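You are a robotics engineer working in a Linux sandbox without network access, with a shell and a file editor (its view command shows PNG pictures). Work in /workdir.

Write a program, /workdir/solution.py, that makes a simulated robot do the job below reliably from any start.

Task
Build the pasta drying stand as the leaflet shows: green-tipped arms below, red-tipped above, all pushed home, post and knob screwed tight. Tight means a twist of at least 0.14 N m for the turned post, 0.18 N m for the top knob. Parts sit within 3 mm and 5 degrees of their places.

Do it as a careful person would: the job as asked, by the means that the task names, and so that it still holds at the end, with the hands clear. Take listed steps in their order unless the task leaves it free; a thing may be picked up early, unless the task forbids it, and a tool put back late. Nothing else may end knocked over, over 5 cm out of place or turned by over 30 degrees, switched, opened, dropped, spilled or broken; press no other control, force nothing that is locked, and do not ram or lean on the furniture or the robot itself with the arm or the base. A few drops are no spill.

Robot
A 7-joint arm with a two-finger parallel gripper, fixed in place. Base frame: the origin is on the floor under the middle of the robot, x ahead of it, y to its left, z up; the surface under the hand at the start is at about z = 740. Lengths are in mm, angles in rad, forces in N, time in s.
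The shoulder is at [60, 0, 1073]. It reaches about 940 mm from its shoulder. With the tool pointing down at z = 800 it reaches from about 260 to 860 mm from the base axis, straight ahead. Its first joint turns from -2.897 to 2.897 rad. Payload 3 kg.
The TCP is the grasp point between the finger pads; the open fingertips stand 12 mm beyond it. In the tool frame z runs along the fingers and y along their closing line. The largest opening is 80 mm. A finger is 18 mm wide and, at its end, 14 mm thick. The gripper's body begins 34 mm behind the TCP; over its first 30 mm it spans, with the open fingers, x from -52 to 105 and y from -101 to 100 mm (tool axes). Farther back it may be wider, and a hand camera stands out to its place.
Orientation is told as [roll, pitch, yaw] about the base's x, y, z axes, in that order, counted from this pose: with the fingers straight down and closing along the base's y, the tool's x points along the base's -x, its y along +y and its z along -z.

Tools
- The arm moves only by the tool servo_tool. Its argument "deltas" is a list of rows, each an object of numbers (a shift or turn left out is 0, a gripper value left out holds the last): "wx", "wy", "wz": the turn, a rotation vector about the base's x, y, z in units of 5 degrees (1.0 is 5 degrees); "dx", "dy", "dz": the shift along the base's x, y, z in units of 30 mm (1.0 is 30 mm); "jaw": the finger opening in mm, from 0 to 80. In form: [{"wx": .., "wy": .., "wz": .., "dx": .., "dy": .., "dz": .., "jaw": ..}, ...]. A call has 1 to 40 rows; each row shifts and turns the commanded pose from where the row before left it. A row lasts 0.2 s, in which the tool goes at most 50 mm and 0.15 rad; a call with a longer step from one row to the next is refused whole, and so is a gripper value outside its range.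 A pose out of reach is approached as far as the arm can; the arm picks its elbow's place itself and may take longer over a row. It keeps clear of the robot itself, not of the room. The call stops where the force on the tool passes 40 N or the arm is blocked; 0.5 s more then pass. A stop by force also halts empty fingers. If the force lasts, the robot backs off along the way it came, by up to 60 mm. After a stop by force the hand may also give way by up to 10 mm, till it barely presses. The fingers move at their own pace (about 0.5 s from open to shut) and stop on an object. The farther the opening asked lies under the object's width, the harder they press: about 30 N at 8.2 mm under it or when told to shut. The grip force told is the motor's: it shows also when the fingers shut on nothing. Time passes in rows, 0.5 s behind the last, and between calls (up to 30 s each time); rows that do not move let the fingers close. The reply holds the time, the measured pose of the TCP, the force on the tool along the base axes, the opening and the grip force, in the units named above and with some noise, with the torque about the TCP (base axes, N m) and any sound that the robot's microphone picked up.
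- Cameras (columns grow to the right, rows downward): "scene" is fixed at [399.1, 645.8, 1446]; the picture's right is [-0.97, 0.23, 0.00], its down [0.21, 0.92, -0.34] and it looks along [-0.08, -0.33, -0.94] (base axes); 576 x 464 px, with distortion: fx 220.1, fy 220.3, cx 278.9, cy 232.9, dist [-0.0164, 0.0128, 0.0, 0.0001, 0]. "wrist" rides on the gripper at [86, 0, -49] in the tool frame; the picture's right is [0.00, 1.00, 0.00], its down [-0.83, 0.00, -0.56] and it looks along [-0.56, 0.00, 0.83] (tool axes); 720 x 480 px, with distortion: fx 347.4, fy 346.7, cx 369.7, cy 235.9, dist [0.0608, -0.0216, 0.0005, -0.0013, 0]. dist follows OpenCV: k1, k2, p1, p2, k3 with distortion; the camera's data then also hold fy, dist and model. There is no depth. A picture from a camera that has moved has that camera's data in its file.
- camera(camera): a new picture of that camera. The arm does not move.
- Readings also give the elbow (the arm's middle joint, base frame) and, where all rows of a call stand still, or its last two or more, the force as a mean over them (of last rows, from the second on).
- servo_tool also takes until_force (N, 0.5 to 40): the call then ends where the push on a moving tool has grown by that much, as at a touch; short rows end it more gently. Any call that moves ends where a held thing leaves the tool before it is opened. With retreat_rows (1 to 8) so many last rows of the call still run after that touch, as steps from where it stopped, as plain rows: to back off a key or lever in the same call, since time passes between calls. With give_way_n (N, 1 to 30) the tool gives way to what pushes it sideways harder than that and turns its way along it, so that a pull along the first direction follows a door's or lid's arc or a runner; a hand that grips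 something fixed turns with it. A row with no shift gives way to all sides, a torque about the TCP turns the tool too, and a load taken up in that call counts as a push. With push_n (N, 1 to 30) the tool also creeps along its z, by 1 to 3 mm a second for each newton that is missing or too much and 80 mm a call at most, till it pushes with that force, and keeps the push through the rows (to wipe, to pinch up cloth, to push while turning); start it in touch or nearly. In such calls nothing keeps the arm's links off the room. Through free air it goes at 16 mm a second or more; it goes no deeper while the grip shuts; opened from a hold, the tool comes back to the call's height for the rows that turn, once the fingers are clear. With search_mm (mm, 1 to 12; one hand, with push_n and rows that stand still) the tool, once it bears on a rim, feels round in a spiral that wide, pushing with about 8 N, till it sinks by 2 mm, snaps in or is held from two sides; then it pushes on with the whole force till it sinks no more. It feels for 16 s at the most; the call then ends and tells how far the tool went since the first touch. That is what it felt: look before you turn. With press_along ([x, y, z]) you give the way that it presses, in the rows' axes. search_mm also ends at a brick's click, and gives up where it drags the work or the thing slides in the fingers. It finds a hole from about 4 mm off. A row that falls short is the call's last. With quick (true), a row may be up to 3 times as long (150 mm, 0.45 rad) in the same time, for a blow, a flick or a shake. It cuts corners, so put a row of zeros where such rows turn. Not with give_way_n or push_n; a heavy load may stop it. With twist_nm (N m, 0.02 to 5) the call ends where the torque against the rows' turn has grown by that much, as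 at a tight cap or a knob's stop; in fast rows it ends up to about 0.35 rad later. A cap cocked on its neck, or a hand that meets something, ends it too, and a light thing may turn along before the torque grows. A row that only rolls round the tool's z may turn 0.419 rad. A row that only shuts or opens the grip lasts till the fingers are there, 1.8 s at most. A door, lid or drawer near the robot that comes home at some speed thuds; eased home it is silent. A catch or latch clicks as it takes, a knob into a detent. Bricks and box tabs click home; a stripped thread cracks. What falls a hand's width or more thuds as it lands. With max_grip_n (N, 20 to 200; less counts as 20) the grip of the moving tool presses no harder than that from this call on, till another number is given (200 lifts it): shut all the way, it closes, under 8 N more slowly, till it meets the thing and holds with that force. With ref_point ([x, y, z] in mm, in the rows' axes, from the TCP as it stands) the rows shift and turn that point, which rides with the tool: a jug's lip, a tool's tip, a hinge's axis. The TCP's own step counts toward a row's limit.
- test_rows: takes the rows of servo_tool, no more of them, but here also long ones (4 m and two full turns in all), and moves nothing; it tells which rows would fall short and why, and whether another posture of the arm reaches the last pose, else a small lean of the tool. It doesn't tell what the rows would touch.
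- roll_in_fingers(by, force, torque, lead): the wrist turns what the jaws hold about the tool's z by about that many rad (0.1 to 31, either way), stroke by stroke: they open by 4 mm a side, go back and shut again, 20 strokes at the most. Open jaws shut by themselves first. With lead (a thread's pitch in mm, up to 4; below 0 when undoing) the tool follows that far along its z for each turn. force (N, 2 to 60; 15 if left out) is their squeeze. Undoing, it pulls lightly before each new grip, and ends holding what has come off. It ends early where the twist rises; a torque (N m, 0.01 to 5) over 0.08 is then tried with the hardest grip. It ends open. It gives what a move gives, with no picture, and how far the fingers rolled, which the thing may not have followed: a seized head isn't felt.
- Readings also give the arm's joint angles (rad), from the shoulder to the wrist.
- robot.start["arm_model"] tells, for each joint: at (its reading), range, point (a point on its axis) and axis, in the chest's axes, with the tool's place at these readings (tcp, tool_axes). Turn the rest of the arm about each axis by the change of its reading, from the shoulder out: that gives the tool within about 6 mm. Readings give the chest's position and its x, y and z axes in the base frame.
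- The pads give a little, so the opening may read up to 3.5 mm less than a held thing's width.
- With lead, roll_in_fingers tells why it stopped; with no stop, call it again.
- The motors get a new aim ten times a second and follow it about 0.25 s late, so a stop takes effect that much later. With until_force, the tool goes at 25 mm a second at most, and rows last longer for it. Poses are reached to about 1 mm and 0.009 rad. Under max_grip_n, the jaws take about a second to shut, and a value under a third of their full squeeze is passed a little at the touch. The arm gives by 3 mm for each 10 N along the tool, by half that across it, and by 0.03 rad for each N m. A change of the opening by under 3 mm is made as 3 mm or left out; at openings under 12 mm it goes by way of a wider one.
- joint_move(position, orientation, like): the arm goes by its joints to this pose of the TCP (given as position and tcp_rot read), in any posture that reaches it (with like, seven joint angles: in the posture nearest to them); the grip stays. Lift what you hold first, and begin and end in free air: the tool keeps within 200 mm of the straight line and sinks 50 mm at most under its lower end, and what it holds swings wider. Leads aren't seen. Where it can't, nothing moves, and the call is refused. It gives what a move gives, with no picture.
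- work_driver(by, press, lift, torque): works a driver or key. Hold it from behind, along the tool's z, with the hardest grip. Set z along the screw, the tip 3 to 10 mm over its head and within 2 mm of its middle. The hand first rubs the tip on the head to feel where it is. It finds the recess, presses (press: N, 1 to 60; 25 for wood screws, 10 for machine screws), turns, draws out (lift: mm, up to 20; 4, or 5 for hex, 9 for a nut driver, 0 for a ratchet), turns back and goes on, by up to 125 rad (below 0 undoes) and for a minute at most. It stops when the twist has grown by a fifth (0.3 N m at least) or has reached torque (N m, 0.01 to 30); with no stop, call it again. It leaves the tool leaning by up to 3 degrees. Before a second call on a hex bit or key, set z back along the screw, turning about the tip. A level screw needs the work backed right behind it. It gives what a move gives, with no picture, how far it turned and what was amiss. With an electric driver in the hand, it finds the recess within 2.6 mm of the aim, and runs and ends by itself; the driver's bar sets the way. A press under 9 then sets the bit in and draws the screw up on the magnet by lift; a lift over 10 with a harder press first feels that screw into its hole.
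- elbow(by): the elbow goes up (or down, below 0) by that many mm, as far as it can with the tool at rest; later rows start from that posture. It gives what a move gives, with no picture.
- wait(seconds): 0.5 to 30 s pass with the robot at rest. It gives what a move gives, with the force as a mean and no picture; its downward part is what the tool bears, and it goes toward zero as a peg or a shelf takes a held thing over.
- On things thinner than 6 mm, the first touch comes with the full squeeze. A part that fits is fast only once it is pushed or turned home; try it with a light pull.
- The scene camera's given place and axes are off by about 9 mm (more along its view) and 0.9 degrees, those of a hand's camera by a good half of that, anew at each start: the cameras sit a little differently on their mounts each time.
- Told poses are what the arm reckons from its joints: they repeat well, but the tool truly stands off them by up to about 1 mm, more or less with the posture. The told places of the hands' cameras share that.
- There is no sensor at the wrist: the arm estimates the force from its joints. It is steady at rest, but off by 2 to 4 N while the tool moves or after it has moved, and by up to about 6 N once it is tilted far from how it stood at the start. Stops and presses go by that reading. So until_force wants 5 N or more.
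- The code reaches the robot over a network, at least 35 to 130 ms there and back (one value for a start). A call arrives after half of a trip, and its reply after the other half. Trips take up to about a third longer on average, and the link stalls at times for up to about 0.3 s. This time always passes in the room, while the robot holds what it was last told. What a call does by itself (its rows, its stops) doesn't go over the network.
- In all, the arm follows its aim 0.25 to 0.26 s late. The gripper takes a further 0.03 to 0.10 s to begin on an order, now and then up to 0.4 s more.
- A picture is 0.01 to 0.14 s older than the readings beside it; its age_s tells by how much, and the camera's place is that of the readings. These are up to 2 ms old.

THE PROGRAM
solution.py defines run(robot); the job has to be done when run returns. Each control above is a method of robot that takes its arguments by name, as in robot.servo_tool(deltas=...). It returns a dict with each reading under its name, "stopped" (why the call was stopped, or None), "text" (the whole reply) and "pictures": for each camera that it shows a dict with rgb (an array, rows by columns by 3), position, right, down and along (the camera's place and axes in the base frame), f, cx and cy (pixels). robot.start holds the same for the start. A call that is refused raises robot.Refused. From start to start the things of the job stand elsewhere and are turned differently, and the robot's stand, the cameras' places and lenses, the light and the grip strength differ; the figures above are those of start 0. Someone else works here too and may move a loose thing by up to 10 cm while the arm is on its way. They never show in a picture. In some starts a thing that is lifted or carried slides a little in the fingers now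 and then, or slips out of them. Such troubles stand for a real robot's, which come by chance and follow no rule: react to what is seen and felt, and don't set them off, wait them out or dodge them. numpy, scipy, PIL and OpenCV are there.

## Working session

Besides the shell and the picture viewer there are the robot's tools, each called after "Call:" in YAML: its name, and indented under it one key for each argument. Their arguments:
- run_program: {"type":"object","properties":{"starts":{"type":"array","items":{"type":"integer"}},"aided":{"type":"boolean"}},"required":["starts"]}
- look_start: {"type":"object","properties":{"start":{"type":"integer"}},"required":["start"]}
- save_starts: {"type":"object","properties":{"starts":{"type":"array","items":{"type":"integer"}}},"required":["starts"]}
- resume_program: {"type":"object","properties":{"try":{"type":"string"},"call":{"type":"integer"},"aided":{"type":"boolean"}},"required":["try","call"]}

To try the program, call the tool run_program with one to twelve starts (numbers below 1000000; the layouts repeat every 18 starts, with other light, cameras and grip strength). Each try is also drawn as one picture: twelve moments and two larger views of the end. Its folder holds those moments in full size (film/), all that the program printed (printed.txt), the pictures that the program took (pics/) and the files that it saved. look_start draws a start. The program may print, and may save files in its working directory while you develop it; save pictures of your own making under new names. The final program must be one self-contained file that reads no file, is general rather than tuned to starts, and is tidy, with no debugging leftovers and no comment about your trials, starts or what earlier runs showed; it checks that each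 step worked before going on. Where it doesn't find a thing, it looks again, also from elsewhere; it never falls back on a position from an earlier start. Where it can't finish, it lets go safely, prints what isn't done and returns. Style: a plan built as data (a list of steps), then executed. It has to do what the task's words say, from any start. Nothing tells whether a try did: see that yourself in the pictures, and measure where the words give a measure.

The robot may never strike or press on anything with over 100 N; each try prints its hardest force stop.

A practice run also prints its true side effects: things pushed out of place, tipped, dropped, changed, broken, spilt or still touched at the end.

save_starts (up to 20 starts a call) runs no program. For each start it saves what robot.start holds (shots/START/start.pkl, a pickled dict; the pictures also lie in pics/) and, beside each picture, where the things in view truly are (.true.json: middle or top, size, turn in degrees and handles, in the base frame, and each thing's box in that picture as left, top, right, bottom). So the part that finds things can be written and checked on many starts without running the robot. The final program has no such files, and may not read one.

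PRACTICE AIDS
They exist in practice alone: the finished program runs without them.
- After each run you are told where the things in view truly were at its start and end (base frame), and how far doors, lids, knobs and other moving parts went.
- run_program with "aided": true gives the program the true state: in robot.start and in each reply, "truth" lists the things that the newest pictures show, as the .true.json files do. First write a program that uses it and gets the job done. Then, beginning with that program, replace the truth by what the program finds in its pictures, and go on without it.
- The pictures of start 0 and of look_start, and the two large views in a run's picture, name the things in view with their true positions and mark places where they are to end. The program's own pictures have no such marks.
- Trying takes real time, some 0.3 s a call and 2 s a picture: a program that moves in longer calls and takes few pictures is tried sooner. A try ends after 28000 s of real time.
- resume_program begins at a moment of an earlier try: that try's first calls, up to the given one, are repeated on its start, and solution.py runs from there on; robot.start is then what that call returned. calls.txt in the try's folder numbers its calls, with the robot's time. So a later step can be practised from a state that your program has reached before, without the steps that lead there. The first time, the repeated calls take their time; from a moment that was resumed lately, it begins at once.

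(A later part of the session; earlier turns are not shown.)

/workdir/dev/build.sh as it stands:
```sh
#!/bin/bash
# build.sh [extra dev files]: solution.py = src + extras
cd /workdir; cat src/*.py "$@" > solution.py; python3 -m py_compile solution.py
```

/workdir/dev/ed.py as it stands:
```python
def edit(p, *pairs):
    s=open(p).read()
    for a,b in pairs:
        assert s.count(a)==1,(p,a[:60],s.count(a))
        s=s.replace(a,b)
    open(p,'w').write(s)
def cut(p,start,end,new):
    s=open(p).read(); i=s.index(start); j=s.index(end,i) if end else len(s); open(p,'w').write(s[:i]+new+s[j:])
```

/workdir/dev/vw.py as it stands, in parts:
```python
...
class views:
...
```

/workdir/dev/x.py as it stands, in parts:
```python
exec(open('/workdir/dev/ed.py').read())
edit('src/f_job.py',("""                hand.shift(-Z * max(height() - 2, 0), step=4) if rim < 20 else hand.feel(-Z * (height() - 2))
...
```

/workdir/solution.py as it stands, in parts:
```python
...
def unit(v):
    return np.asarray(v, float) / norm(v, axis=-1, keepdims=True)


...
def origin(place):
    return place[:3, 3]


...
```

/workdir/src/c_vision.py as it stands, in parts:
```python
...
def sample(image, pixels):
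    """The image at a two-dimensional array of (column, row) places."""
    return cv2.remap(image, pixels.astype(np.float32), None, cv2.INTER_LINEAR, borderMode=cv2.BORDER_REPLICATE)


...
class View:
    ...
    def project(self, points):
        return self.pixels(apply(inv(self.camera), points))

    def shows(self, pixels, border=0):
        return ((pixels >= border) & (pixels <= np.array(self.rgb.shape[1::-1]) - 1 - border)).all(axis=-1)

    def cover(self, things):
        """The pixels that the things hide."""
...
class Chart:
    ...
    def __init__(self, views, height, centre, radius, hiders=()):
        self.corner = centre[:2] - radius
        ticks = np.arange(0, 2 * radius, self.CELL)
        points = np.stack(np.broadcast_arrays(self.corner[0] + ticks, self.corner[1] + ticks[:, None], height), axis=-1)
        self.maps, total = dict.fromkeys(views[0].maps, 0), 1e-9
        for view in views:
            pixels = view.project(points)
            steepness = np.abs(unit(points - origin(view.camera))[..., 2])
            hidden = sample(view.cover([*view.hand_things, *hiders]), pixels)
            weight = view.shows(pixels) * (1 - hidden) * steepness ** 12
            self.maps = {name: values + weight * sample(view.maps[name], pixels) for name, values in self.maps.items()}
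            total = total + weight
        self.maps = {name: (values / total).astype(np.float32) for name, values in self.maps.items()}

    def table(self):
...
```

```bash
cd /workdir; cat runs/051_start335/pics/003_wrist.json; echo; ls -la --time-style=full-iso runs/051_start33{3,5,8}/ | head -50; cat dev/off.py | head -40; dmesg 2>/dev/null | tail -5; free -m; cat /sys/fs/cgroup/memory.events 2>/dev/null; cat /sys/fs/cgroup/memory.max /sys/fs/cgroup/memory.peak 2>/dev/null
```

```text
{"position": [28.9, 428.0, 1248.9], "right": [-0.9972, -0.0758, -0.0001], "down": [-0.0711, 0.936, 0.3448], "along": [-0.026, 0.3439, -0.9387], "f": 347.4, "cx": 369.7, "cy": 235.9, "fy": 346.7, "dist": [0.0608, -0.0216, 0.0005, -0.0013, 0], "model": "radial", "age_s": 0.122}
runs/051_start333/:
total 36380
drwxr-xr-x   4 agent agent     4096 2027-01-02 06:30:14.954990452 +0000 .
drwxr-xr-x 124 agent agent     4096 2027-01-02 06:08:22.578935098 +0000 ..
-rw-r--r--   1 agent agent    12819 1970-01-01 00:00:00.000000000 +0000 calls.txt
drwxr-xr-x   2 agent agent     4096 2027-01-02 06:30:14.774990444 +0000 film
-rw-r--r--   1 agent agent  1442776 1970-01-01 00:00:00.000000000 +0000 film.png
-rw-r--r--   1 agent agent    13846 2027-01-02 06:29:50.959010329 +0000 log.txt
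-rw-r--r--   1 agent agent      877 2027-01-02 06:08:11.305330945 +0000 model.pkl
drwxr-xr-x   2 agent agent    12288 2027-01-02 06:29:49.698540467 +0000 pics
-rw-r--r--   1 agent agent       20 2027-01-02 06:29:50.959010329 +0000 printed.txt
-rw-r--r--   1 agent agent    94382 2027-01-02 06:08:10.375905960 +0000 solution.py
-rw-r--r--   1 agent agent    17199 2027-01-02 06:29:13.196834039 +0000 states.pkl
-rw-r--r--   1 agent agent 35621547 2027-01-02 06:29:52.354989498 +0000 views.pkl

runs/051_start335/:
total 1128
drwxr-xr-x   4 agent agent    4096 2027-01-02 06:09:27.946937855 +0000 .
drwxr-xr-x 124 agent agent    4096 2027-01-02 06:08:22.578935098 +0000 ..
-rw-r--r--   1 agent agent     404 1970-01-01 00:00:00.000000000 +0000 calls.txt
drwxr-xr-x   2 agent agent    4096 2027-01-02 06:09:27.678937844 +0000 film
-rw-r--r--   1 agent agent 1020876 1970-01-01 00:00:00.000000000 +0000 film.png
-rw-r--r--   1 agent agent     165 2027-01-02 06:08:24.418935175 +0000 log.txt
-rw-r--r--   1 agent agent     877 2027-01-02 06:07:57.543435931 +0000 model.pkl
drwxr-xr-x   2 agent agent    4096 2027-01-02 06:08:24.030173566 +0000 pics
-rw-r--r--   1 agent agent       0 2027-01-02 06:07:56.684956837 +0000 printed.txt
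-rw-r--r--   1 agent agent   94382 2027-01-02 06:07:56.398933994 +0000 solution.py
-rw-r--r--   1 agent agent    1133 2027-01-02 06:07:57.546318903 +0000 states.pkl

runs/051_start338/:
total 49580
drwxr-xr-x   4 agent agent     4096 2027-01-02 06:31:02.518992458 +0000 .
drwxr-xr-x 124 agent agent     4096 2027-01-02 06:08:22.578935098 +0000 ..
-rw-r--r--   1 agent agent    12822 1970-01-01 00:00:00.000000000 +0000 calls.txt
drwxr-xr-x   2 agent agent     4096 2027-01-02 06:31:02.474992456 +0000 film
-rw-r--r--   1 agent agent  1469075 1970-01-01 00:00:00.000000000 +0000 film.png
-rw-r--r--   1 agent agent    14049 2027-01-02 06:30:39.352362342 +0000 log.txt
-rw-r--r--   1 agent agent      877 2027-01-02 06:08:11.157911589 +0000 model.pkl
drwxr-xr-x   2 agent agent    12288 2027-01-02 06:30:38.050631691 +0000 pics
-rw-r--r--   1 agent agent       20 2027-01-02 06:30:39.352362342 +0000 printed.txt
-rw-r--r--   1 agent agent    94382 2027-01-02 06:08:10.065301258 +0000 solution.py
-rw-r--r--   1 agent agent    17656 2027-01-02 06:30:00.154550736 +0000 states.pkl
-rw-r--r--   1 agent agent 49113526 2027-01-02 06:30:40.506991529 +0000 views.pkl
exec(open('/workdir/dev/vw.py').read())
import types
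def offline(run,step,start):
    robot=types.SimpleNamespace(start=dict(pickle.load(open(f'/workdir/shots/{start%18}/start.pkl','rb')),stopped=None),Refused=KeyError)
    job=Job(robot); d=pickle.load(open(f'/workdir/runs/{run}/states.pkl','rb'))[step][1]
    s=job.scene; L=lambda ts:[Thing(PARTS[n],p) for n,p in ts]
    s.stand,s.table=d['stand'],d['table']; s.built,s.loose,s.leaflet,s.racks=L(d['built']),L(d['loose']),L(d['leaflet']),{PARTS[n]:Thing(RACK,p) for n,p in d['racks']}
    return job
               total        used        free      shared  buff/cache   available
Mem:            3984         285        3767          13         111        3699
Swap:              0           0           0
```

```bash
cd /workdir; cat src/d_motion.py
```

```text
# ----------------------------------------------------------------------- kinematics and clearance

HAND_DOWN = np.diag([-1.0, 1.0, -1.0])
HIGH_REACH = 400.0, 680.0       # how near and how far the hand goes while it is high up


def balls(radius, xs, ys, zs):
    return grid(xs, ys, zs, [radius])


HAND_BALLS = np.vstack([balls(16, (-36, -12, 12, 30), np.linspace(-85, 85, 8), (-50, -85)),
                        balls(20, (58, 87), (-8, 8), (-54,)),
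                        balls(25, (-60, 60), (0,), (-125,)),
                        balls(48, (0,), (0,), (-125, -165, -207, -245))])


def finger_balls(gap):
    one = np.vstack([balls(0, (-9, 0, 9), (0, 14), (12,)),
                     balls(7, (-2, 2), (7,), (5, -5)),
                     balls(11, (0,), (13,), (-22,))])
    return np.vstack([(one + (0, gap / 2, 0, 0)) * (1, side, 1, 1) for side in (-1, 1)])


def room_for(tools, tool_balls, obstacles):
    """For each pose of the tool, the least distance from its balls to the obstacles and the table."""
    centres = tool_balls[:, :3] @ tools[:, :3, :3].transpose(0, 2, 1) + tools[:, None, :3, 3]
    distances = [centres[..., 2] - TABLE_Z] + [thing.distance(centres) for thing in obstacles]
    return (np.min(distances, axis=0) - tool_balls[:, 3]).min(axis=1)


def part_balls(thing):
    rows = [(*apply(thing.place, Z * z), piece.high[1]) for piece in thing.part.pieces
            for z in np.linspace(piece.low[2], piece.high[2], 2 + int((piece.high[2] - piece.low[2]) / 15))]
    return np.array(rows)


class Kinematics:
    """The arm's own model, worked out for many postures at once."""

    def __init__(self, start):
        model = start["arm_model"]
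        chest_x, _, chest_z = start["chest axes"]
        chest = frame(start["chest position"], chest_x, chest_z)
        self.rest = np.array(model["at"])
        self.low, self.high = np.transpose(model["range"])
        self.points = apply(chest, model["point"])
        self.axes = unit(np.array(model["axis"]) @ chest[:3, :3].T)
        self.tool = chest @ frame(model["tcp"], model["tool_axes"][0], model["tool_axes"][2])
        self.shoulder = self.points[0]

    def outward(self, point):
        """The level line from the shoulder to a point."""
        return (point - self.shoulder) * (1, 1, 0)

    def forward(self, joints):
        """The tool's poses, and a point and the axis of each joint."""
        motion = np.tile(np.eye(4), (len(joints), 1, 1))
        points, axes = [], []
        for point, line, change in zip(self.points, self.axes, (joints - self.rest).T):
            points.append(motion[:, :3, :3] @ point + motion[:, :3, 3])
            axes.append(motion[:, :3, :3] @ line)
            step = np.tile(np.eye(4), (len(joints), 1, 1))
            step[:, :3, :3] = Rotation.from_rotvec(np.outer(change, line)).as_matrix()
            step[:, :3, 3] = point - step[:, :3, :3] @ point
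            motion = motion @ step
        return motion @ self.tool, np.stack(points, axis=1), np.stack(axes, axis=1)

    def solve(self, goals, seeds, margin=0.2):
        """The postures near the seeds that reach the goals, and whether each does."""
        goals, low, high = np.array(goals), self.low + margin, self.high - margin
        joints = np.clip(seeds, low, high)
        reached, busy = np.zeros(len(joints), bool), np.arange(len(joints))
        for _ in range(60):
            tools, points, axes = self.forward(joints[busy])
            turn = Rotation.from_matrix(goals[busy, :3, :3] @ tools[:, :3, :3].transpose(0, 2, 1)).as_rotvec()
            error = np.hstack([(goals[busy, :3, 3] - tools[:, :3, 3]) / 300, turn])
            reached[busy] = norm(error, axis=1) < 1e-3
            jacobian = np.concatenate([np.cross(axes, tools[:, None, :3, 3] - points) / 300, axes], axis=2)
            ease = np.tile([1, 1, 0.5, 1, 1, 1, 1], (len(busy), 1))
            for _ in range(2):
                eased = jacobian * ease[..., None]
                square = eased.transpose(0, 2, 1) @ eased + 1e-3 * np.eye(6)
                step = ease * (eased @ np.linalg.solve(square, error[..., None]))[..., 0]
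                ease = ease * ~np.where(step < 0, joints[busy] <= low, joints[busy] >= high)
            step *= 0.4 / np.maximum(np.abs(step).max(axis=1, keepdims=True), 0.4)
            joints[busy] = np.clip(joints[busy] + step, low, high)
            busy = busy[~reached[busy]]
            if not len(busy):
                break
        return joints, reached

    def seeds(self, goal):
        """Postures to solve from: with the elbow up and to either side, or with the wrist bent."""
        out = bearing(self.outward(origin(goal)))
        if axis(goal)[2] > -0.5:
            side = np.sign(np.cross(heading(out), axis(goal))[2])
            return [[out - 0.4 * side, 0.5, 0, 2, -side * twist, 1.5, roll]
                    for twist in (-1.3, 1.3) for roll in (-2.4, -0.8, 0.8)]
        rolls = wrap(out - bearing(-axis(goal, 0)) + 0.8) - 0.8 + np.array([0, -2, 2]) * np.pi
        return [[out - swivel, 0.5, swivel, 2, 0, 1, roll] for swivel in (0, -1.2, 1.2)
                for roll in rolls if self.low[6] - 1.2 < roll < self.high[6] + 1.2]

    def awkwardness(self, joints):
        """Grows as the elbow swings aside or back to the robot's mast, and as joints near their ends."""
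        _, points, _ = self.forward(joints)
        side = unit(np.cross(points[:, 4] - self.shoulder, Z))
        swing = np.abs(((points[:, 3] - self.shoulder) * side).sum(axis=1))
        behind = np.maximum(self.shoulder[0] - 70 - points[:, 3, 0], 0)
        cramp = np.maximum(0.5 - np.minimum(joints - self.low, self.high - joints), 0).sum(axis=1)
        stretch = np.maximum(1.0 - joints[:, 3], 0)
        return swing / 60 + behind / 10 + 8 * cramp + 25 * stretch ** 2 + np.abs(joints[:, 2]) / 2

    def clearance(self, joints, tool_balls, obstacles):
        """For each posture, the least distance from the arm to the obstacles and to the table."""
        tools, points, axes = self.forward(joints)
        elbow, wrist = points[:, 3], points[:, 4]
        links = [(wrist + axes[:, 5] * 85, 47), (wrist + axes[:, 5] * 85 - axes[:, 4] * 70, 45),
                 ((wrist + tools[:, :3, 3] - tools[:, :3, 2] * 207) / 2, 52), (wrist, 57)]
        links += [(wrist + (elbow - wrist) * share, 65) for share in (0.25, 0.5, 0.75, 1.0)]
        on_tool = tool_balls[:, :3] @ tools[:, :3, :3].transpose(0, 2, 1) + tools[:, None, :3, 3]
        centres = np.concatenate([on_tool, np.stack([centre for centre, _ in links], axis=1)], axis=1)
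        radii = np.r_[tool_balls[:, 3], [radius for _, radius in links]]
        over_table = (centres[..., 2] - TABLE_Z - radii).min(axis=1)
        apart = np.full(len(joints), 100.0)
        for thing in obstacles:
            apart = np.minimum(apart, (thing.distance(centres) - radii).min(axis=1))
        return apart, over_table


# --------------------------------------------------------------------------------------- the hand

class Hand:
    """The robot's controls in terms of poses; keeps track of the aim and of what is held."""

    def __init__(self, robot):
        self.robot = robot
        self.kinematics = Kinematics(robot.start)
        self.held = None        # a Thing, placed in the tool's frame
        self.note(robot.start)
        self.aim = self.place

    def note(self, reply):
        self.reply = reply
        self.place = pose(reply["position"])
        self.place[:3, :3] = Rotation.from_euler("xyz", reply["tcp_rot"]).as_matrix() @ HAND_DOWN
        self.joints = np.array(reply["joint angles"])
        self.force, self.torque = np.array(reply["wrist_force"]), np.array(reply["ft_torque"])
        self.gap = reply["finger_gap"]
        if reply["stopped"]:
            self.aim = self.place

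    def check_hold(self):
        if self.held and self.gap < self.held.part.width * 0.6 - 2:
            name, self.held = self.held.part.name, None
            raise Setback(f"the {name} slipped out of the fingers")

    def follow(self, aims, step=40.0, swing=0.14, jaw=None, **options):
        """Moves the tool through the poses.  Tells whether it got there without a stop."""
        rows = []
        for aim in aims:
            shift, turn = difference(self.aim, aim)
            count = int(np.ceil(max(norm(shift) / step, norm(turn) / swing, 1)))
            values = np.r_[shift / 30, turn / (5 * DEG)] / count
            row = dict(zip(("dx", "dy", "dz", "wx", "wy", "wz"), values.tolist()))
            rows += [row if jaw is None else dict(row, jaw=float(jaw))] * count
            self.aim = aim
        for first in range(0, len(rows), 40):
            self.note(self.robot.servo_tool(deltas=rows[first:first + 40], **options))
            self.check_hold()
            if self.reply["stopped"]:
                return False
        return True

    def go(self, aim, **options):
        """A straight move on which nothing should be met."""
        if not self.follow([aim], **options):
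            raise Setback(f"a move was stopped: {self.reply['stopped']}")

    def shift(self, by, **options):
        self.go(pose(by) @ self.aim, **options)

    def feel(self, by, force=8, step=4):
        """A slow move that ends at a touch.  Tells whether there was one."""
        return not self.follow([pose(by) @ self.aim], step=step, until_force=force)

    def settle(self, goal, point=(0, 0, 0)):
        """Goes to a pose and trims the aim till a point of the tool reads right."""
        self.go(goal, step=20)
        for _ in range(5):
            error = apply(goal, point) - apply(self.place, point)
            if norm(error) < 0.45 or norm(origin(self.aim) - origin(goal)) > 2.5:
                break
            self.shift(error * 0.7)

    def set_jaw(self, opening, squeeze=200):
        """A limit on the grip, even a high one, makes it shut gently.  A force stop halts it, so it is told again."""
        for _ in range(3):
            if self.follow([self.aim], jaw=opening, max_grip_n=squeeze):
                break

    def shut(self, width, squeeze):
        """Shuts the fingers on a thing, by small steps while they near it so that they meet it slowly."""
        steps = [{"jaw": width + spare} for spare in (11.1, 7.9, 4.7, 1.5) if 12 < width + spare < self.gap - 3]
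        if steps:
            self.note(self.robot.servo_tool(deltas=steps, max_grip_n=squeeze))
        self.set_jaw(0, squeeze)

    def release(self, opening):
        """Lets go.  A pad that clings keeps the fingers short of the opening, and is rocked free."""
        self.held = None
        self.set_jaw(opening)
        for tilt in (3, 4, 5):
            if opening - self.gap > 1.05:
                self.follow([self.aim @ pose(turn=Y * side * tilt * DEG) for side in (1, -1, 0)])

    def swing_to(self, joints):
        """A move by the joints, which also fixes the elbow's place."""
        goal = self.kinematics.forward(joints[None])[0][0]
        with warnings.catch_warnings():
            warnings.simplefilter("ignore")     # Euler angles are not unique for a level hand
            angles = Rotation.from_matrix(goal[:3, :3] @ HAND_DOWN).as_euler("xyz")
        reply = self.robot.joint_move(position=origin(goal).tolist(), orientation=angles.tolist(), like=joints.tolist())
        self.aim = goal
        self.note(reply)
        self.check_hold()
        if self.reply["stopped"]:
            raise Setback(f"a move was stopped: {self.reply['stopped']}")

    def roll(self, **options):
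        """Screws down what is between the fingers.  Tells how far they rolled and why they stopped."""
        self.note(self.robot.roll_in_fingers(**options))
        self.aim = self.place
        rolled = re.search(r"fingers rolled: (-?[\d.]+)", self.reply["text"])
        return float(rolled[1]) if rolled else 0.0, self.reply["stopped"]

    @property
    def body(self):
        """The hand and what it holds, as balls in the tool's frame."""
        return np.vstack([HAND_BALLS, finger_balls(self.gap)] + ([part_balls(self.held)] if self.held else []))

    def choose(self, options, obstacles, room=20.0):
        """The best of the options, each a cost and a run of tool poses that ends at the work.

        Gives its index and the posture for its first pose."""
        if not options:
            raise NoRoom("there is no room for the fingers")
        kinematics = self.kinematics
        candidates = [(index, seed) for index, (_, run) in enumerate(options) for seed in kinematics.seeds(run[-1])]
        indices, joints = np.array([index for index, _ in candidates]), np.array([seed for _, seed in candidates])
        strain, apart = np.zeros(len(candidates)), np.full(len(candidates), np.inf)
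        for stage in reversed(range(len(options[0][1]))):
            joints, reached = kinematics.solve([options[index][1][stage] for index in indices], joints)
            indices, joints, strain, apart = (values[reached] for values in (indices, joints, strain, apart))
            if not len(indices):
                raise NoRoom("the place is out of reach")
            distance, over_table = kinematics.clearance(joints, HAND_BALLS, obstacles)
            apart = np.minimum(apart, np.where(over_table < 1, -1, distance))
            strain = np.maximum(strain, kinematics.awkwardness(joints))
        crowding = 20 * np.maximum(1 - apart / room, 0) ** 2 + np.where(apart < 1, 1000, 0)
        way = np.abs(joints - self.joints).sum(axis=1) / 5
        best = np.argmin(np.array([options[index][0] for index in indices]) + strain + crowding + way)
        if apart[best] < 1:
            raise NoRoom("there is no room for the hand")
        return indices[best], joints[best]

    def raised(self, joints, height):
        """The poses and postures on the way up to a height, drawing in or out where the reach calls for it."""
        kinematics = self.kinematics
        start = kinematics.forward(joints[None])[0][0]
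        rise, out = max(height - origin(start)[2], 0), kinematics.outward(origin(start))
        inward = unit(out) * np.clip(norm(out) - np.clip(norm(out), *HIGH_REACH), -rise / 2, rise)
        run = [start] + between(start, pose(Z * rise - inward) @ start, 1 + int(rise / 25))
        postures, reached = kinematics.solve(run, np.tile(joints, (len(run), 1)), margin=0.03)
        return run[-1], postures, reached.all()

    def legs(self, start, end, count):
        """So many runs of postures that lead from one to another, with the sag taken out where they meet."""
        marks = np.linspace(start, end, count + 1)
        tools = self.kinematics.forward(marks)[0]
        tools[:, 2, 3] = np.maximum(tools[:, 2, 3], np.linspace(tools[0, 2, 3], tools[-1, 2, 3], count + 1))
        marks = self.kinematics.solve(tools, marks, margin=0.03)[0]
        return [np.linspace(a, b, 3 + int(np.abs(b - a).max() / 0.05)) for a, b in zip(marks, marks[1:])]

    def travel(self, joints, obstacles):
        """Goes to a posture: up as far as needed, across by the joints, and down."""
        kinematics, body, routes = self.kinematics, self.body, []

        def room(postures):
            return np.minimum(*kinematics.clearance(np.vstack(postures), body, obstacles))

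        for count, height in itertools.product((1, 3), TABLE_Z + np.array([0, 130, 190, 250, 310, 370, 430])):
            (top, up, can_rise), (_, down, can_sink) = self.raised(self.joints, height), self.raised(joints, height)
            if can_rise and can_sink:
                legs, upright = self.legs(up[-1], down[-1], count), room([up, down])
                squeeze = max(min(upright[0], upright[len(up)], 10) - upright.min(), 0)     # beyond that at the ends
                least = min(room(legs).min(), 30 - squeeze)
                routes.append((least - height / 1000 - count / 5, top, legs))
                if least >= 30:
                    break
        if not routes or max(route[0] for route in routes) < 5:
            raise NoRoom("there is no free way for the arm")
        _, top, legs = max(routes, key=lambda route: route[0])
        if norm(origin(top) - origin(self.place)) > 5:
            self.go(top)
        for leg in legs:
            self.swing(leg)
        goal = kinematics.forward(joints[None])[0][0]
        if norm(origin(goal) - origin(self.aim)) > 2:
            self.go(goal)

    def swing(self, postures):
        """A move by the joints, split till the robot takes it and the tool keeps near a straight line."""
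        tools = self.kinematics.forward(postures)[0]
        path = tools[:, :3, 3]
        stray = norm(path - np.linspace(path[0], path[-1], len(path)), axis=1).max()
        sag = min(path[0, 2], path[-1, 2]) - path[:, 2].min()
        if stray < 120 and sag < 25:
            with suppress(self.robot.Refused):
                return self.swing_to(postures[-1])
        if len(path) < 4:
            return self.go(tools[-1])
        half = len(path) // 2
        self.swing(postures[:half + 1])
        self.swing(postures[half:])
```

```bash
cd /workdir; cat src/f_job.py | head -290
```

```text
# ---------------------------------------------------------------------------------------- the job

GRIP_AT = {POST: 100, HUB: 38, KNOB: 20, GREEN: 86, RED: 71}        # along the part, from its origin
OTHER_GRIPS = {POST: (115, 85, 70, 58), HUB: (), KNOB: (), GREEN: (78, 98, 110, 125, 140), RED: (80, 90, 100, 112)}
OPENING = {POST: 55, HUB: 80, KNOB: 55, GREEN: 26, RED: 26}
# How far over its seat a part first rests, and how far over that it stands where it misses the hole.
RESTS = {POST: (5, 9), HUB: (0, 68), KNOB: (8, 4)}
PITCH = 1.25
HOLE_DEPTH = HUB_FLAT - HOLE_BOTTOM
HOLE_BEARING = 41 * DEG     # from the line of reach: then no hole lies where the wrist's last joint ends
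AIMS = 0.7, -0.7, 3.0       # over a hole, in turn: a held arm may droop, and a push rocks the hub upward
HOME = 2.0                  # how far an arm may seem from its hole's bottom
TAPS = np.vstack([ring(0, 1), ring(1.5, 6), ring(2.9, 12), ring(4.3, 16)])
TWIST = 18 * DEG
TIGHT = {POST: 0.14, KNOB: 0.18}        # N m
MOST_TWIST = 0.6                        # N m
STROKE = 36 * DEG


def hand_turns(thing):
    """How the hand may be turned to take a thing from above, each with a cost."""
    line, pitches = axis(thing.place), (0, 6, -6, 15, -15, 30, -30, 45)
    if thing.lying:
        squares = [frame((0, 0, 0), line, np.cross(line, np.cross(line, Z)))]
        rolls = (0, -7, 7, -14, 14) + (() if thing.part is HUB else (-25, 25, -40, 40))
    else:
        turns = np.arange(0, 360, 45 if thing.part is HUB else 15) * DEG
        squares, rolls = [frame((0, 0, 0), thing.place[:3, :3] @ heading(turn), -Z) for turn in turns], (0,)
    return [(abs(roll) / 3 + abs(pitch), square @ pose(turn=X * roll * DEG) @ pose(turn=Y * pitch * DEG))
            for square, roll, pitch in itertools.product(squares, rolls, pitches)]


@dataclass
class Grip:
    cost: float
    tool: np.ndarray
    opening: float


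def grips(thing, along, turns, obstacles):
    """For each of the hand's turns, the best grip so far along the thing for which there is room."""
    part = thing.part
    near = [other for other in obstacles if other.distance(thing.middle) < 250]
    tries = list(itertools.product((0, 3, 7, 9), (OPENING[part], part.width + 8)))      # how short, how wide
    squares = pose(apply(thing.place, Z * along)) @ np.array([turn for _, turn in turns])
    costs = []
    for short, opening in tries:
        tools = squares @ pose(-Z * short)
        room = np.min([room_for(tools @ pose(-Z * back), finger_balls(opening), near) for back in (0, 12, 24)]
                      + [room_for(tools, HAND_BALLS, near + [thing])], axis=0)
        cost = short ** 2 / 5 + 2 * (opening < OPENING[part]) + 10 * np.maximum(1 - room / 4, 0) ** 2
        costs.append(np.where(room > 0.5, cost + abs(along - GRIP_AT[part]) / 4, np.inf))
    choices = zip(turns, squares, np.min(costs, axis=0), np.argmin(costs, axis=0))
    return [Grip(turn_cost + cost, square @ pose(-Z * tries[best][0]), tries[best][1])
            for (turn_cost, _), square, cost, best in choices if cost < np.inf]


def working_grips(thing, obstacles):
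    """The grips with which a part can be put in its place."""
    turns = hand_turns(thing)
    if thing.part in HOLES:
        turns = [(cost, turn) for cost, turn in turns if abs(axis(turn) @ axis(thing.place)) < 0.3]
    return [grip for along in (GRIP_AT[thing.part], *OTHER_GRIPS[thing.part])
            for grip in grips(thing, along, turns, obstacles)]


def rescue_grips(thing, obstacles):
    """The grips anywhere on a long part, and with the hand either way round."""
    turns = [(cost, turn @ pose(turn=Z * half)) for cost, turn in hand_turns(thing) for half in (0, np.pi)]
    spots = np.arange(20, POST_WOOD - 15, 15) if thing.part is POST else np.arange(10, thing.part.length - 9, 10)
    return [grip for along in spots if thing.part.length > 100 for grip in grips(thing, along, turns, obstacles)]


class Job:
    """The steps of the job.  Each can be begun again after a setback."""

    def __init__(self, robot):
        self.hand = Hand(robot)
        self.eyes = Eyes(robot, self.hand)
        self.scene = Scene(self.hand, self.eyes)
        self.places = []        # where the held part may be laid down

    @contextmanager
    def leaving_by(self, way, opening):
        """However the work inside ends, the hand backs off by this shift, open unless it carries a part."""
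        try:
            yield
        finally:
            if not self.hand.held:
                self.hand.release(opening)
            self.hand.follow([pose(way) @ self.hand.aim], step=20)

    def close_on(self, width, squeeze=100):
        self.hand.shut(width, squeeze)
        if not width - 4 < self.hand.gap < width * CORNER + 1.5:
            raise Setback(f"the fingers closed to {self.hand.gap:.0f} mm on a thing {width:.0f} mm wide")

    def reach_in(self, goal, opening):
        """Brings the open fingers round a thing, feeling their way."""
        hand = self.hand
        hand.go(goal @ pose(-Z * 55), jaw=opening, step=20)
        if hand.feel(axis(goal) * 55, force=12):
            raise Setback("the fingers met something")
        hand.settle(goal)

    def hover(self, things, kind):
        """Takes the hand over the first of the things that it can grip.  Gives that one and the grip."""
        for thing in things:
            ways = kind(thing, self.scene.obstacles(thing))
            options = [(way.cost, [way.tool @ pose(-Z * 85), pose(Z * 15) @ way.tool, way.tool]) for way in ways]
            with suppress(NoRoom):
                return thing, ways[self.scene.visit(options, thing)]
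        raise NoRoom(f"the hand cannot get at a {things[0].part.name}")

    def pick(self, things, kind):
        """Picks up one of the things with a grip of this kind."""
        for _ in range(3):
            thing, grip = self.hover(things, kind)
            goal = self.scene.locate(thing) @ grip.tool
            shift, turn = difference(grip.tool, goal)
            if norm(shift) < 3 and norm(turn) < 5 * DEG:
                break
        with self.leaving_by(Z * 15, grip.opening):
            self.reach_in(goal, grip.opening)
            self.close_on(thing.part.width)
            self.take(thing)
        self.places = [thing.place] if kind is working_grips and grip.cost < 8 else self.scene.open_places(thing)
        self.hand.go(pose(Z * 15) @ goal @ pose(-Z * 50))

    def fetch(self, part):
        """Picks up a part of this kind: one that lies out of its rack, or else the nearest to the stand."""
        scene = self.scene
        things = [thing for thing in scene.loose if thing.part is part]
        things.sort(key=lambda thing: norm(thing.middle - origin(scene.stand))
                    - 50 * abs(thing.middle[2] - TABLE_Z - RACK_HEIGHT))
        if self.hand.held:
            return
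        if not things:
            raise Setback(f"no {part.name} is to be seen")
        try:
            self.pick(things, working_grips)
        except NoRoom:
            self.rescue(things[0])
            raise

    def rescue(self, thing):
        """Gets a part out of a tight spot: takes it to an open place, or else moves the stand away from it."""
        with suppress(NoRoom):
            if not self.hand.held:
                self.pick([thing], rescue_grips)
            return self.lay_down()
        if self.scene.fitted(KNOB) and not self.hand.held:
            self.make_room(thing)

    def take(self, thing):
        """Notes the thing as held, centred by the fingers.  A long one may lie farther along than it did."""
        hand = self.hand
        held = inv(hand.place) @ thing.place
        across = -Z if thing.lying else axis(held, 0)
        hand.held = Thing(thing.part, frame(origin(held) * (1, 0, 1), across, axis(held) * (1, 0, 1)))
        if thing.part.length > 100 and origin(held)[0] < -50:
            seen = self.scene.seen_hold(self.eyes.look(), GOOD_FIT)
            if seen is None or abs(origin(seen - held)[0]) > 8:
                hand.held = None
                raise Setback(f"the {thing.part.name} is not where it was")
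        self.scene.loose.remove(thing)

    def lay_down(self):
        """Lays the held part down where it came from, or in an open place if that spot was tight."""
        hand = self.hand
        goals = [pose(Z * 15) @ place @ inv(hand.held.place) for place in self.places]
        goal = goals[self.scene.visit([(0, [goal @ pose(-Z * 50), goal]) for goal in goals])]
        hand.go(goal)
        with self.leaving_by(-axis(goal) * 60, OPENING[hand.held.part]):
            hand.feel(-Z * 60)
            self.scene.loose.append(hand.held.moved(hand.place))
            hand.held = None

    def set_on(self, part):
        """Sets the post on the foot's stud, or the hub or the knob on the post's pin."""
        hand, scene = self.hand, self.scene
        self.fetch(part)
        rest, rim = RESTS[part]
        if part is HUB:
            turns = bearing(hand.kinematics.outward(origin(scene.stand))) + HOLE_BEARING + np.arange(8) * np.pi / 4
        else:
            turns = np.arange(0, 360, 10) * DEG
        places = [pose(Z * (origin(SEAT[part])[2] + rest), Z * turn) for turn in turns]
        tools = [pose(origin(scene.stand)) @ place @ inv(hand.held.place) for place in places]
        options = [(0, [pose(Z * (rim + 35)) @ tool, tool @ pose(-Z * 70), tool]) for tool in tools]
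        place = places[scene.visit(options, POST, HUB)]
        view = self.eyes.look()
        scene.check_hold(view)
        if axis(hand.place)[2] < -0.7:
            scene.stand = pose(scene.foot_shift(view) / 2) @ scene.stand
        goal = pose(origin(scene.stand)) @ place
        with self.leaving_by(Z * (rim + 25), OPENING[part]):
            self.lower(goal, rim)
            hand.release(OPENING[part])
            hand.shift(-axis(hand.place) * 70, step=20)
        if part is HUB:
            scene.stand = pose(origin(scene.stand)) @ pose(turn=Z * bearing(axis(place, 0)))
        scene.built.append(Thing(part, pose(Z * rest) @ SEAT[part]))

    def lower(self, goal, rim):
        """Lowers the held part to its place, tapping round till its hole lets it sink."""
        hand = self.hand
        end = origin(hand.held.place)

        def height():
            return apply(hand.place, end)[2] - origin(goal)[2]

        def lifted():
            return pose(Z * (origin(over) - origin(hand.aim))[2]) @ hand.aim

        hand.settle(pose(Z * (rim + 3)) @ goal @ inv(hand.held.place), end)
        over = hand.aim
        for x, y in TAPS:
            if not hand.follow([lifted(), pose((x, y, 0)) @ over, pose((x, y, -6.5)) @ over], step=3):
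                break
            if height() < rim - 2.2:
                (hand.shift if rim < 20 else hand.feel)(-Z * max(height() - 2, 0), step=4)
                touched = hand.feel(-Z * (max(height(), 2) + 8), force=6, step=1.5)
                if touched and -max(rim / 8, 2.5) < height() < max(rim - 15, 2.5):
                    return
                break
        hand.follow([lifted()], step=6)
        raise Setback(f"the {hand.held.part.name} did not find its place")

    def mount(self, part):
        if not self.scene.fitted(part):
            self.set_on(part)
        if self.scene.confirm_top() > RESTS[part][0] + 3:
            raise Setback(f"the {part.name} does not sit down")

    def screw_down(self, part, height, width):
        """Spins the post or the knob down its thread, gripping from above at this height over the table."""
        hand, scene = self.hand, self.scene
        if not scene.fitted(part):
            self.mount(part)
        thing = scene.fitted(part)[0]
        rest = origin(thing.place)[2] - origin(SEAT[part])[2]
        point = apply(scene.stand, Z * (height + rest))
        goal = frame(point, -hand.kinematics.outward(point), -Z)
        scene.visit([(0, [goal @ pose(-Z * 85), goal])], part, HUB)
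        scene.foot_shift(self.eyes.look(), limit=3)
        with self.leaving_by(Z * 70, width + 22):
            self.reach_in(goal, width + 22)
            self.close_on(width)
            hand.release(width + 8)
            needed, total = rest / PITCH * 2 * np.pi, 0
            while total < needed + 25:
                rolled, stopped = hand.roll(by=10, force=25, torque=0.12, lead=PITCH)
                total += max(rolled, 1)
                if stopped and total > needed - 6:
                    break
            else:
                raise Setback(f"the {part.name} does not come to the end of its thread")
        thing.place = SEAT[part]
        if scene.confirm_top() > 2.5:
            raise Setback(f"the {part.name} is not down on its seat")

    def wring(self, part, point):
        """One hard stroke on the post or the knob.  Gives the most twist that the wrist bore in it."""
        hand = self.hand
        self.close_on(part.width, squeeze=32)       # the fingers then slip before a thread is harmed
        hand.shift(-Z * 3)
        readings = [hand.torque[2]]
        while len(readings) <= 6 and readings[-1] - readings[0] < MOST_TWIST:
            hand.go(about(point, -Z * STROKE / 6) @ hand.aim, swing=0.06)
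            readings.append(hand.torque[2])
        hand.release(OPENING[part])
        return max(readings[1:]) - hand.torque[2]

    def tighten(self, part):
        """Gives the post a last turn by its wood, or the knob by its waist, pressing the foot on the table."""
        hand, scene = self.hand, self.scene
        point = apply(scene.stand @ SEAT[part], Z * GRIP_AT[part])
        ways = [frame(point, Z, heading(a)) if part is POST else frame(point, heading(a), -Z)
                for a in np.arange(0, 360, 10) * DEG]
        stroke = about(point, -Z * STROKE)
        start = ways[scene.visit([(0, [way @ pose(-Z * 85), stroke @ way, way]) for way in ways], part, HUB)]
        scene.foot_shift(self.eyes.look(), limit=10)
        with self.leaving_by(-axis(start) * 80, OPENING[part]):
            self.reach_in(start, OPENING[part])
            tight_strokes = 0
            for _ in range(8):
                tight_strokes += self.wring(part, point) > TIGHT[part]
                if tight_strokes == 2:
                    break
```

```bash
cd /workdir; cat src/f_job.py | tail -n +291
```

```text
                hand.go(start)
            else:
                raise Setback(f"the {part.name} does not get tight")
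        scene.inspect()

    def make_room(self, stuck=None):
        """Moves and turns the stand by its knob, if the hand could not get at the arms or the holes otherwise."""
        hand, scene = self.hand, self.scene
        here = origin(scene.stand)
        shifts = grid(np.arange(-250, 251, 10), np.arange(-250, 251, 10), [0])
        spots = here + shifts
        lack = scene.outlying(spots, 600)
        lack += [(290 if arm.part is RED or arm is stuck else 190) - norm((spots - arm.middle)[:, :2], axis=1)
                 for arm in scene.loose]
        for thing in scene.obstacles(*SEAT):
            room = [thing.distance(here + shifts * share + Z * 20) for share in np.linspace(0, 1, 6)]
            lack.append(3 * (min(room[0][0], 95) - np.min(room, axis=0)))
        shift = shifts[np.argmin(norm(shifts, axis=1) + 5 * np.maximum(lack, 0).sum(axis=0))]
        turn = bearing(hand.kinematics.outward(here + shift)) + HOLE_BEARING - bearing(axis(scene.stand, 0))
        turn = wrap(turn, np.pi / 4)
        if norm(shift) < 15 and abs(turn) < 4 * DEG:
            return
        motion = pose(shift) @ about(here, Z * turn)
        point = apply(scene.stand @ SEAT[KNOB], Z * GRIP_AT[KNOB])
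        ways = [frame(point, heading(a), -Z) for a in np.arange(0, 360, 15) * DEG]
        start = ways[scene.visit([(0, [way @ pose(-Z * 85), motion @ way, way]) for way in ways], KNOB, HUB)]
        scene.foot_shift(self.eyes.look())
        with self.leaving_by(Z * 70, OPENING[KNOB]):
            self.reach_in(start, OPENING[KNOB])
            self.close_on(KNOB.width)
            hand.shift(Z * 8, step=3)
            hand.go(motion @ hand.aim, step=6, swing=0.03)
            hand.shift(-Z * 8, step=3)
        scene.stand = motion @ scene.stand
        scene.inspect()

    def free_holes(self, part):
        taken = [axis(arm.place) for arm in self.scene.fitted(part)]
        return [hole for hole in HOLES[part] if all(axis(hole) @ line < 0.9 for line in taken)]

    def next_hole(self, part):
        """The free hole that points farthest from the arms still to be fetched."""
        scene = self.scene
        others = np.mean([arm.middle for arm in scene.loose if arm.part is part] or [origin(scene.stand)], axis=0)
        return max(self.free_holes(part), key=lambda hole: norm(apply(scene.stand @ hole, Z * 150) - others))

    def arm_tool(self, hole, gap, roll):
        """The tool's pose where the held arm's end is so far from the hole's bottom."""
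        return self.scene.stand @ hole @ pose(Z * gap, Z * roll) @ inv(self.hand.held.place)

    def feed(self, hole, distance, pace=2.3):
        """Feeds the held arm along its hole, twisting it to and fro so that a light push is enough."""
        hand = self.hand
        line, point = axis(self.scene.stand @ hole), origin(hand.aim @ hand.held.place)
        count = 1 + int(np.ceil(abs(distance) / pace))
        twists = [TWIST * (-1) ** k for k in range(count - 1)] + [0]
        travel = np.r_[np.arange(0.5, count - 1), count - 1] * distance / (count - 1)
        aims = [pose(-line * way) @ about(point, line * twist) @ hand.aim for way, twist in zip(travel, twists)]
        if not hand.follow(aims, swing=0.1):
            raise Setback(f"the arm was stopped in its hole: {hand.reply['stopped']}")

    def arm_gap(self, hole):
        """How far the held arm's end is from the bottom of its hole; None if it has not entered."""
        hand, scene, view = self.hand, self.scene, self.eyes.look()
        scene.check_hold(view)
        stand = pose(scene.foot_shift(view, limit=15)) @ scene.stand
        *aside, gap = origin(inv(stand @ hole) @ hand.place @ hand.held.place)
        return gap if gap < HOLE_DEPTH - 8 and norm(aside) < 6 else None

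    def enter(self, hole, roll, high):
        """Starts the held arm in a hole, aiming so far over it.  Gives the way still to go, or None after a miss."""
        hand, scene = self.hand, self.scene
        hand.go(self.arm_tool(hole, HOLE_DEPTH + 10, roll))
        view = self.eyes.look()
        if scene.check_hold(view) > 6:
            hand.shift(Z * 25)
            self.lay_down()
            raise Setback("the arm slid in the fingers, and needs a new grip")
        scene.stand = pose(scene.foot_shift(view)) @ scene.stand
        line = axis(scene.stand @ hole)
        hand.settle(pose(Z * high) @ self.arm_tool(hole, HOLE_DEPTH + 3, roll), origin(hand.held.place))
        outside, gap = pose(line * 12) @ hand.aim, None
        try:
            hand.shift(-line * 7, step=2.5)
            self.feed(hole, 7)
            gap = self.arm_gap(hole)
        finally:
            if hand.held and gap is None:
                self.feed(hole, -12)
                hand.go(outside)
        return gap

    def insert(self, part):
        """Fetches an arm and works it into a free hole."""
        self.fetch(part)
        hole = self.next_hole(part)
        rolls = np.array([0, -8, 8]) * DEG
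        strokes = grid((HOLE_DEPTH, 0), (-TWIST, TWIST))
        options = [(abs(roll) * 20, [pose(Z * 25) @ self.arm_tool(hole, HOLE_DEPTH + 15, roll)]
                    + [self.arm_tool(hole, gap, roll + twist) for gap, twist in strokes]) for roll in rolls]
        try:
            roll = rolls[self.scene.visit(options)]
        except NoRoom:
            self.lay_down()
            self.make_room()
            raise
        for high in AIMS:
            gap = self.enter(hole, roll, high)
            if gap is not None:
                self.scene.built.append(Thing(part, hole))
                return self.finish_feed(hole, gap + 2, 2.3)
        raise Setback("the arm missed its hole")

    def finish_feed(self, hole, distance, pace):
        hand = self.hand
        with self.leaving_by(-axis(hand.place) * 60, OPENING[hand.held.part]):
            try:
                self.feed(hole, distance, pace)
            finally:
                hand.held = None

    def gauge(self, arm):
        """Looks down on an arm in the stand.  Gives its place and how far it is short of home."""
        hand, scene = self.hand, self.scene
        line = axis(scene.stand @ arm.place)
        point = apply(scene.stand, Z * 330)
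        turns = np.array([0, -10, 10, -25, 25]) * DEG
        backs = [heading(bearing(line) + turn) for turn in turns]
        scene.visit([(abs(turn) * 20, [frame(point + back * 110, back, -Z)]) for turn, back in zip(turns, backs)])
        hand.set_jaw(80)
        view = self.eyes.look()
        scene.fit_stand([view], 10)
        thing = arm.moved(scene.stand)
        others = [other.moved(scene.stand) for other in scene.built if other is not arm]
        fit = self.eyes.fit([view], [thing], thing.place, (0, 0, 10, 2, 2, 0), 20, others)
        if fit.quality < GOOD_FIT:
            scene.built.remove(arm)
            raise Setback(f"a {arm.part.name} is missing from its hole")
        thing = thing.moved(fit.motion)
        return thing, origin(inv(scene.stand @ arm.place) @ thing.place)[2]

    def push_on(self, arm, thing, distance):
        """Grips an arm in the stand, by its tip if the arms over it are in the way, and feeds it in slowly."""
        hand, line = self.hand, axis(thing.place)
        ways = [frame(apply(thing.place, Z * along), line, -Z) for along in (GRIP_AT[arm.part], arm.part.length - 13)]
        ends = [pose(-line * distance) @ about(thing.middle, line * twist) for twist in (-TWIST, TWIST)]
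        options = [(0, [way @ pose(-Z * 70), *(end @ way for end in ends), way]) for way in ways]
        grip = ways[self.scene.visit(options, arm.part)]
        with self.leaving_by(Z * 20, OPENING[arm.part]):
            self.reach_in(grip, OPENING[arm.part])
            self.close_on(arm.part.width)
            hand.held = thing.moved(inv(hand.place))
            self.finish_feed(arm.place, distance, 1.0)

    def drive_home(self, arm, limits):
        """Measures an arm in the stand, and pushes it on while it is short of home by more than the next limit."""
        for limit in limits:
            thing, gap = self.gauge(arm)
            if gap < limit:
                return
            self.push_on(arm, thing, gap + 3)
        raise Setback(f"a {arm.part.name} stays {gap:.0f} mm short of home")

    def add_arms(self, part, count):
        """Brings the number of these arms in the stand up to count."""
        while len(self.scene.fitted(part)) < count:
            self.insert(part)
        self.drive_home(self.scene.fitted(part)[-1], (0.8, 1.4, HOME))

    def check_arms(self):
        for part in HOLES:
            if self.free_holes(part):
                self.add_arms(part, len(HOLES[part]))
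        for arm in self.scene.built[len(SEAT):]:
            self.drive_home(arm, (HOME,) * 3)

    def survey(self):
        if not self.hand.held:
            self.hand.set_jaw(80)
        self.scene.survey()

    def find_parts(self):
        self.survey()
        for part in STOCK:
            if self.scene.missing(part):
                raise Setback(f"a {part.name} is not to be seen")

    def withdraw(self):
        """Puts back what is still held, and lifts the hand clear."""
        hand = self.hand
        if hand.held:
            self.lay_down()
        hand.follow([hand.raised(hand.joints, TABLE_Z + 400)[0]])


# --------------------------------------------------------------------------------------- the plan

@dataclass
class Step:
    name: str
    action: object
    arguments: tuple = ()


PLAN = [
    Step("find the parts", Job.find_parts),
    Step("stand the post on the foot's stud", Job.mount, (POST,)),
    Step("screw the post down by its pin", Job.screw_down, (POST, FOOT_TOP + POST_LENGTH - 26, 10)),
    Step("tighten the post", Job.tighten, (POST,)),
    Step("slide the hub onto the pin", Job.mount, (HUB,)),
    Step("set the knob on the pin", Job.mount, (KNOB,)),
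    Step("screw the knob down", Job.screw_down, (KNOB, HUB_BASE + HUB_HEIGHT + GRIP_AT[KNOB], KNOB.width)),
    Step("tighten the knob", Job.tighten, (KNOB,)),
    Step("make room round the stand", Job.make_room),
    *[Step(f"push {part.name} {count} home", Job.add_arms, (part, count))
      for part in (GREEN, RED) for count in (1, 2, 3, 4)],
    Step("check that the post and the knob are still tight", Job.tighten, (KNOB,)),
    Step("check that all the arms are still home", Job.check_arms),
]
ATTEMPTS = 9


def carry_out(job, step, troubles):
    """Tries a step, with a new look over the table after each setback.  Tells whether it worked."""
    for attempt in range(ATTEMPTS):
        try:
            if attempt > 1 and job.hand.held:
                job.lay_down()
            if attempt and step.action is not Job.find_parts:
                job.survey()
            step.action(job, *step.arguments)
            return True
        except troubles as trouble:
            print(f"Setback in '{step.name}': {trouble}")
    return False


def run(robot):
    job = Job(robot)
    troubles = Setback, robot.Refused, ValueError, IndexError, cv2.error    # the last three: an unusable picture
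    undone = list(itertools.dropwhile(lambda step: carry_out(job, step, troubles), PLAN))
    try:
        job.withdraw()
    except troubles as trouble:
        print(f"The hand could not withdraw: {trouble}")
    print("Not done: " + "; ".join(step.name for step in undone) if undone else "The stand is built.")
```

```bash
cd /workdir; cat > /tmp/e.py <<'EOF'
exec(open('/workdir/dev/ed.py').read())
edit('/workdir/src/c_vision.py',
('''        self.maps, total = dict.fromkeys(views[0].maps, 0), 1e-9
        for view in views:
            pixels = view.project(points)
            steepness = np.abs(unit(points - origin(view.camera))[..., 2])
            hidden = sample(view.cover([*view.hand_things, *hiders]), pixels)
            weight = view.shows(pixels) * (1 - hidden) * steepness ** 12
            self.maps = {name: values + weight * sample(view.maps[name], pixels) for name, values in self.maps.items()}
            total = total + weight
        self.maps = {name: (values / total).astype(np.float32) for name, values in self.maps.items()}
''',
'''        self.maps = {name: np.zeros(points.shape[:2], np.float32) for name in views[0].maps}
        total, bands = np.full(points.shape[:2], 1e-9, np.float32), np.array_split(points, 20)
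        for view in views:
            pixels = np.vstack([view.project(band).astype(np.float32) for band in bands])
            steepness = np.vstack([np.abs(unit(band - origin(view.camera))[..., 2]) for band in bands])
            hidden = sample(view.cover([*view.hand_things, *hiders]), pixels)
            weight = view.shows(pixels) * (1 - hidden) * steepness.astype(np.float32) ** 12
            for name, values in self.maps.items():
                values += weight * sample(view.maps[name], pixels)
            total += weight
        for values in self.maps.values():
            values /= total
'''))
EOF
python3 /tmp/e.py; timeout 200 python3 dev/replay.py 051_start335 335; dev/build.sh; awk 'length>120' solution.py | wc -l; wc solution.py; grep -n -i -E "open\(|pickle|truth|debug|start [0-9]|run [0-9]|trial" solution.py; python3 -m pyflakes solution.py 2>&1 | head
```

```text
loaded peak MB 88 cpu 0.6
sweep peak MB 189 cpu 0.7
chart peak MB 243 cpu 1.4
find peak MB 243 cpu 2.0
chart peak MB 268 cpu 2.7
find peak MB 268 cpu 2.9
calibrate peak MB 315 cpu 3.4
chart peak MB 365 cpu 5.0
find peak MB 365 cpu 7.4
find peak MB 365 cpu 8.8
find peak MB 365 cpu 10.5
find peak MB 365 cpu 12.6
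find peak MB 365 cpu 13.8
[('post', [187.5, 632.1, 758.0]), ('green', [85.9, 783.4, 764.0]), ('green', [175.4, 694.2, 764.0]), ('green', [145.5, 724.0, 764.0]), ('green', [115.7, 753.7, 764.0]), ('red-t', [641.1, 227.6, 764.0]), ('red-t', [611.5, 257.5, 764.0]), ('red-t', [551.7, 316.8, 764.0]), ('red-t', [581.6, 287.1, 764.0]), ('hub', [371.1, 398.0, 768.0]), ('knob', [512.6, 430.8, 757.0])] [264.06987943 478.90211058 740.        ]
0
 1699 10217 84596 solution.py
python3.13: No module named pyflakes
```

```bash
cd /workdir; cp -r src bak/src_052; cp solution.py bak/solution_052.py; df -h . | tail -1
```

```text
/dev/vda        252G   11G   71G  13% /
```

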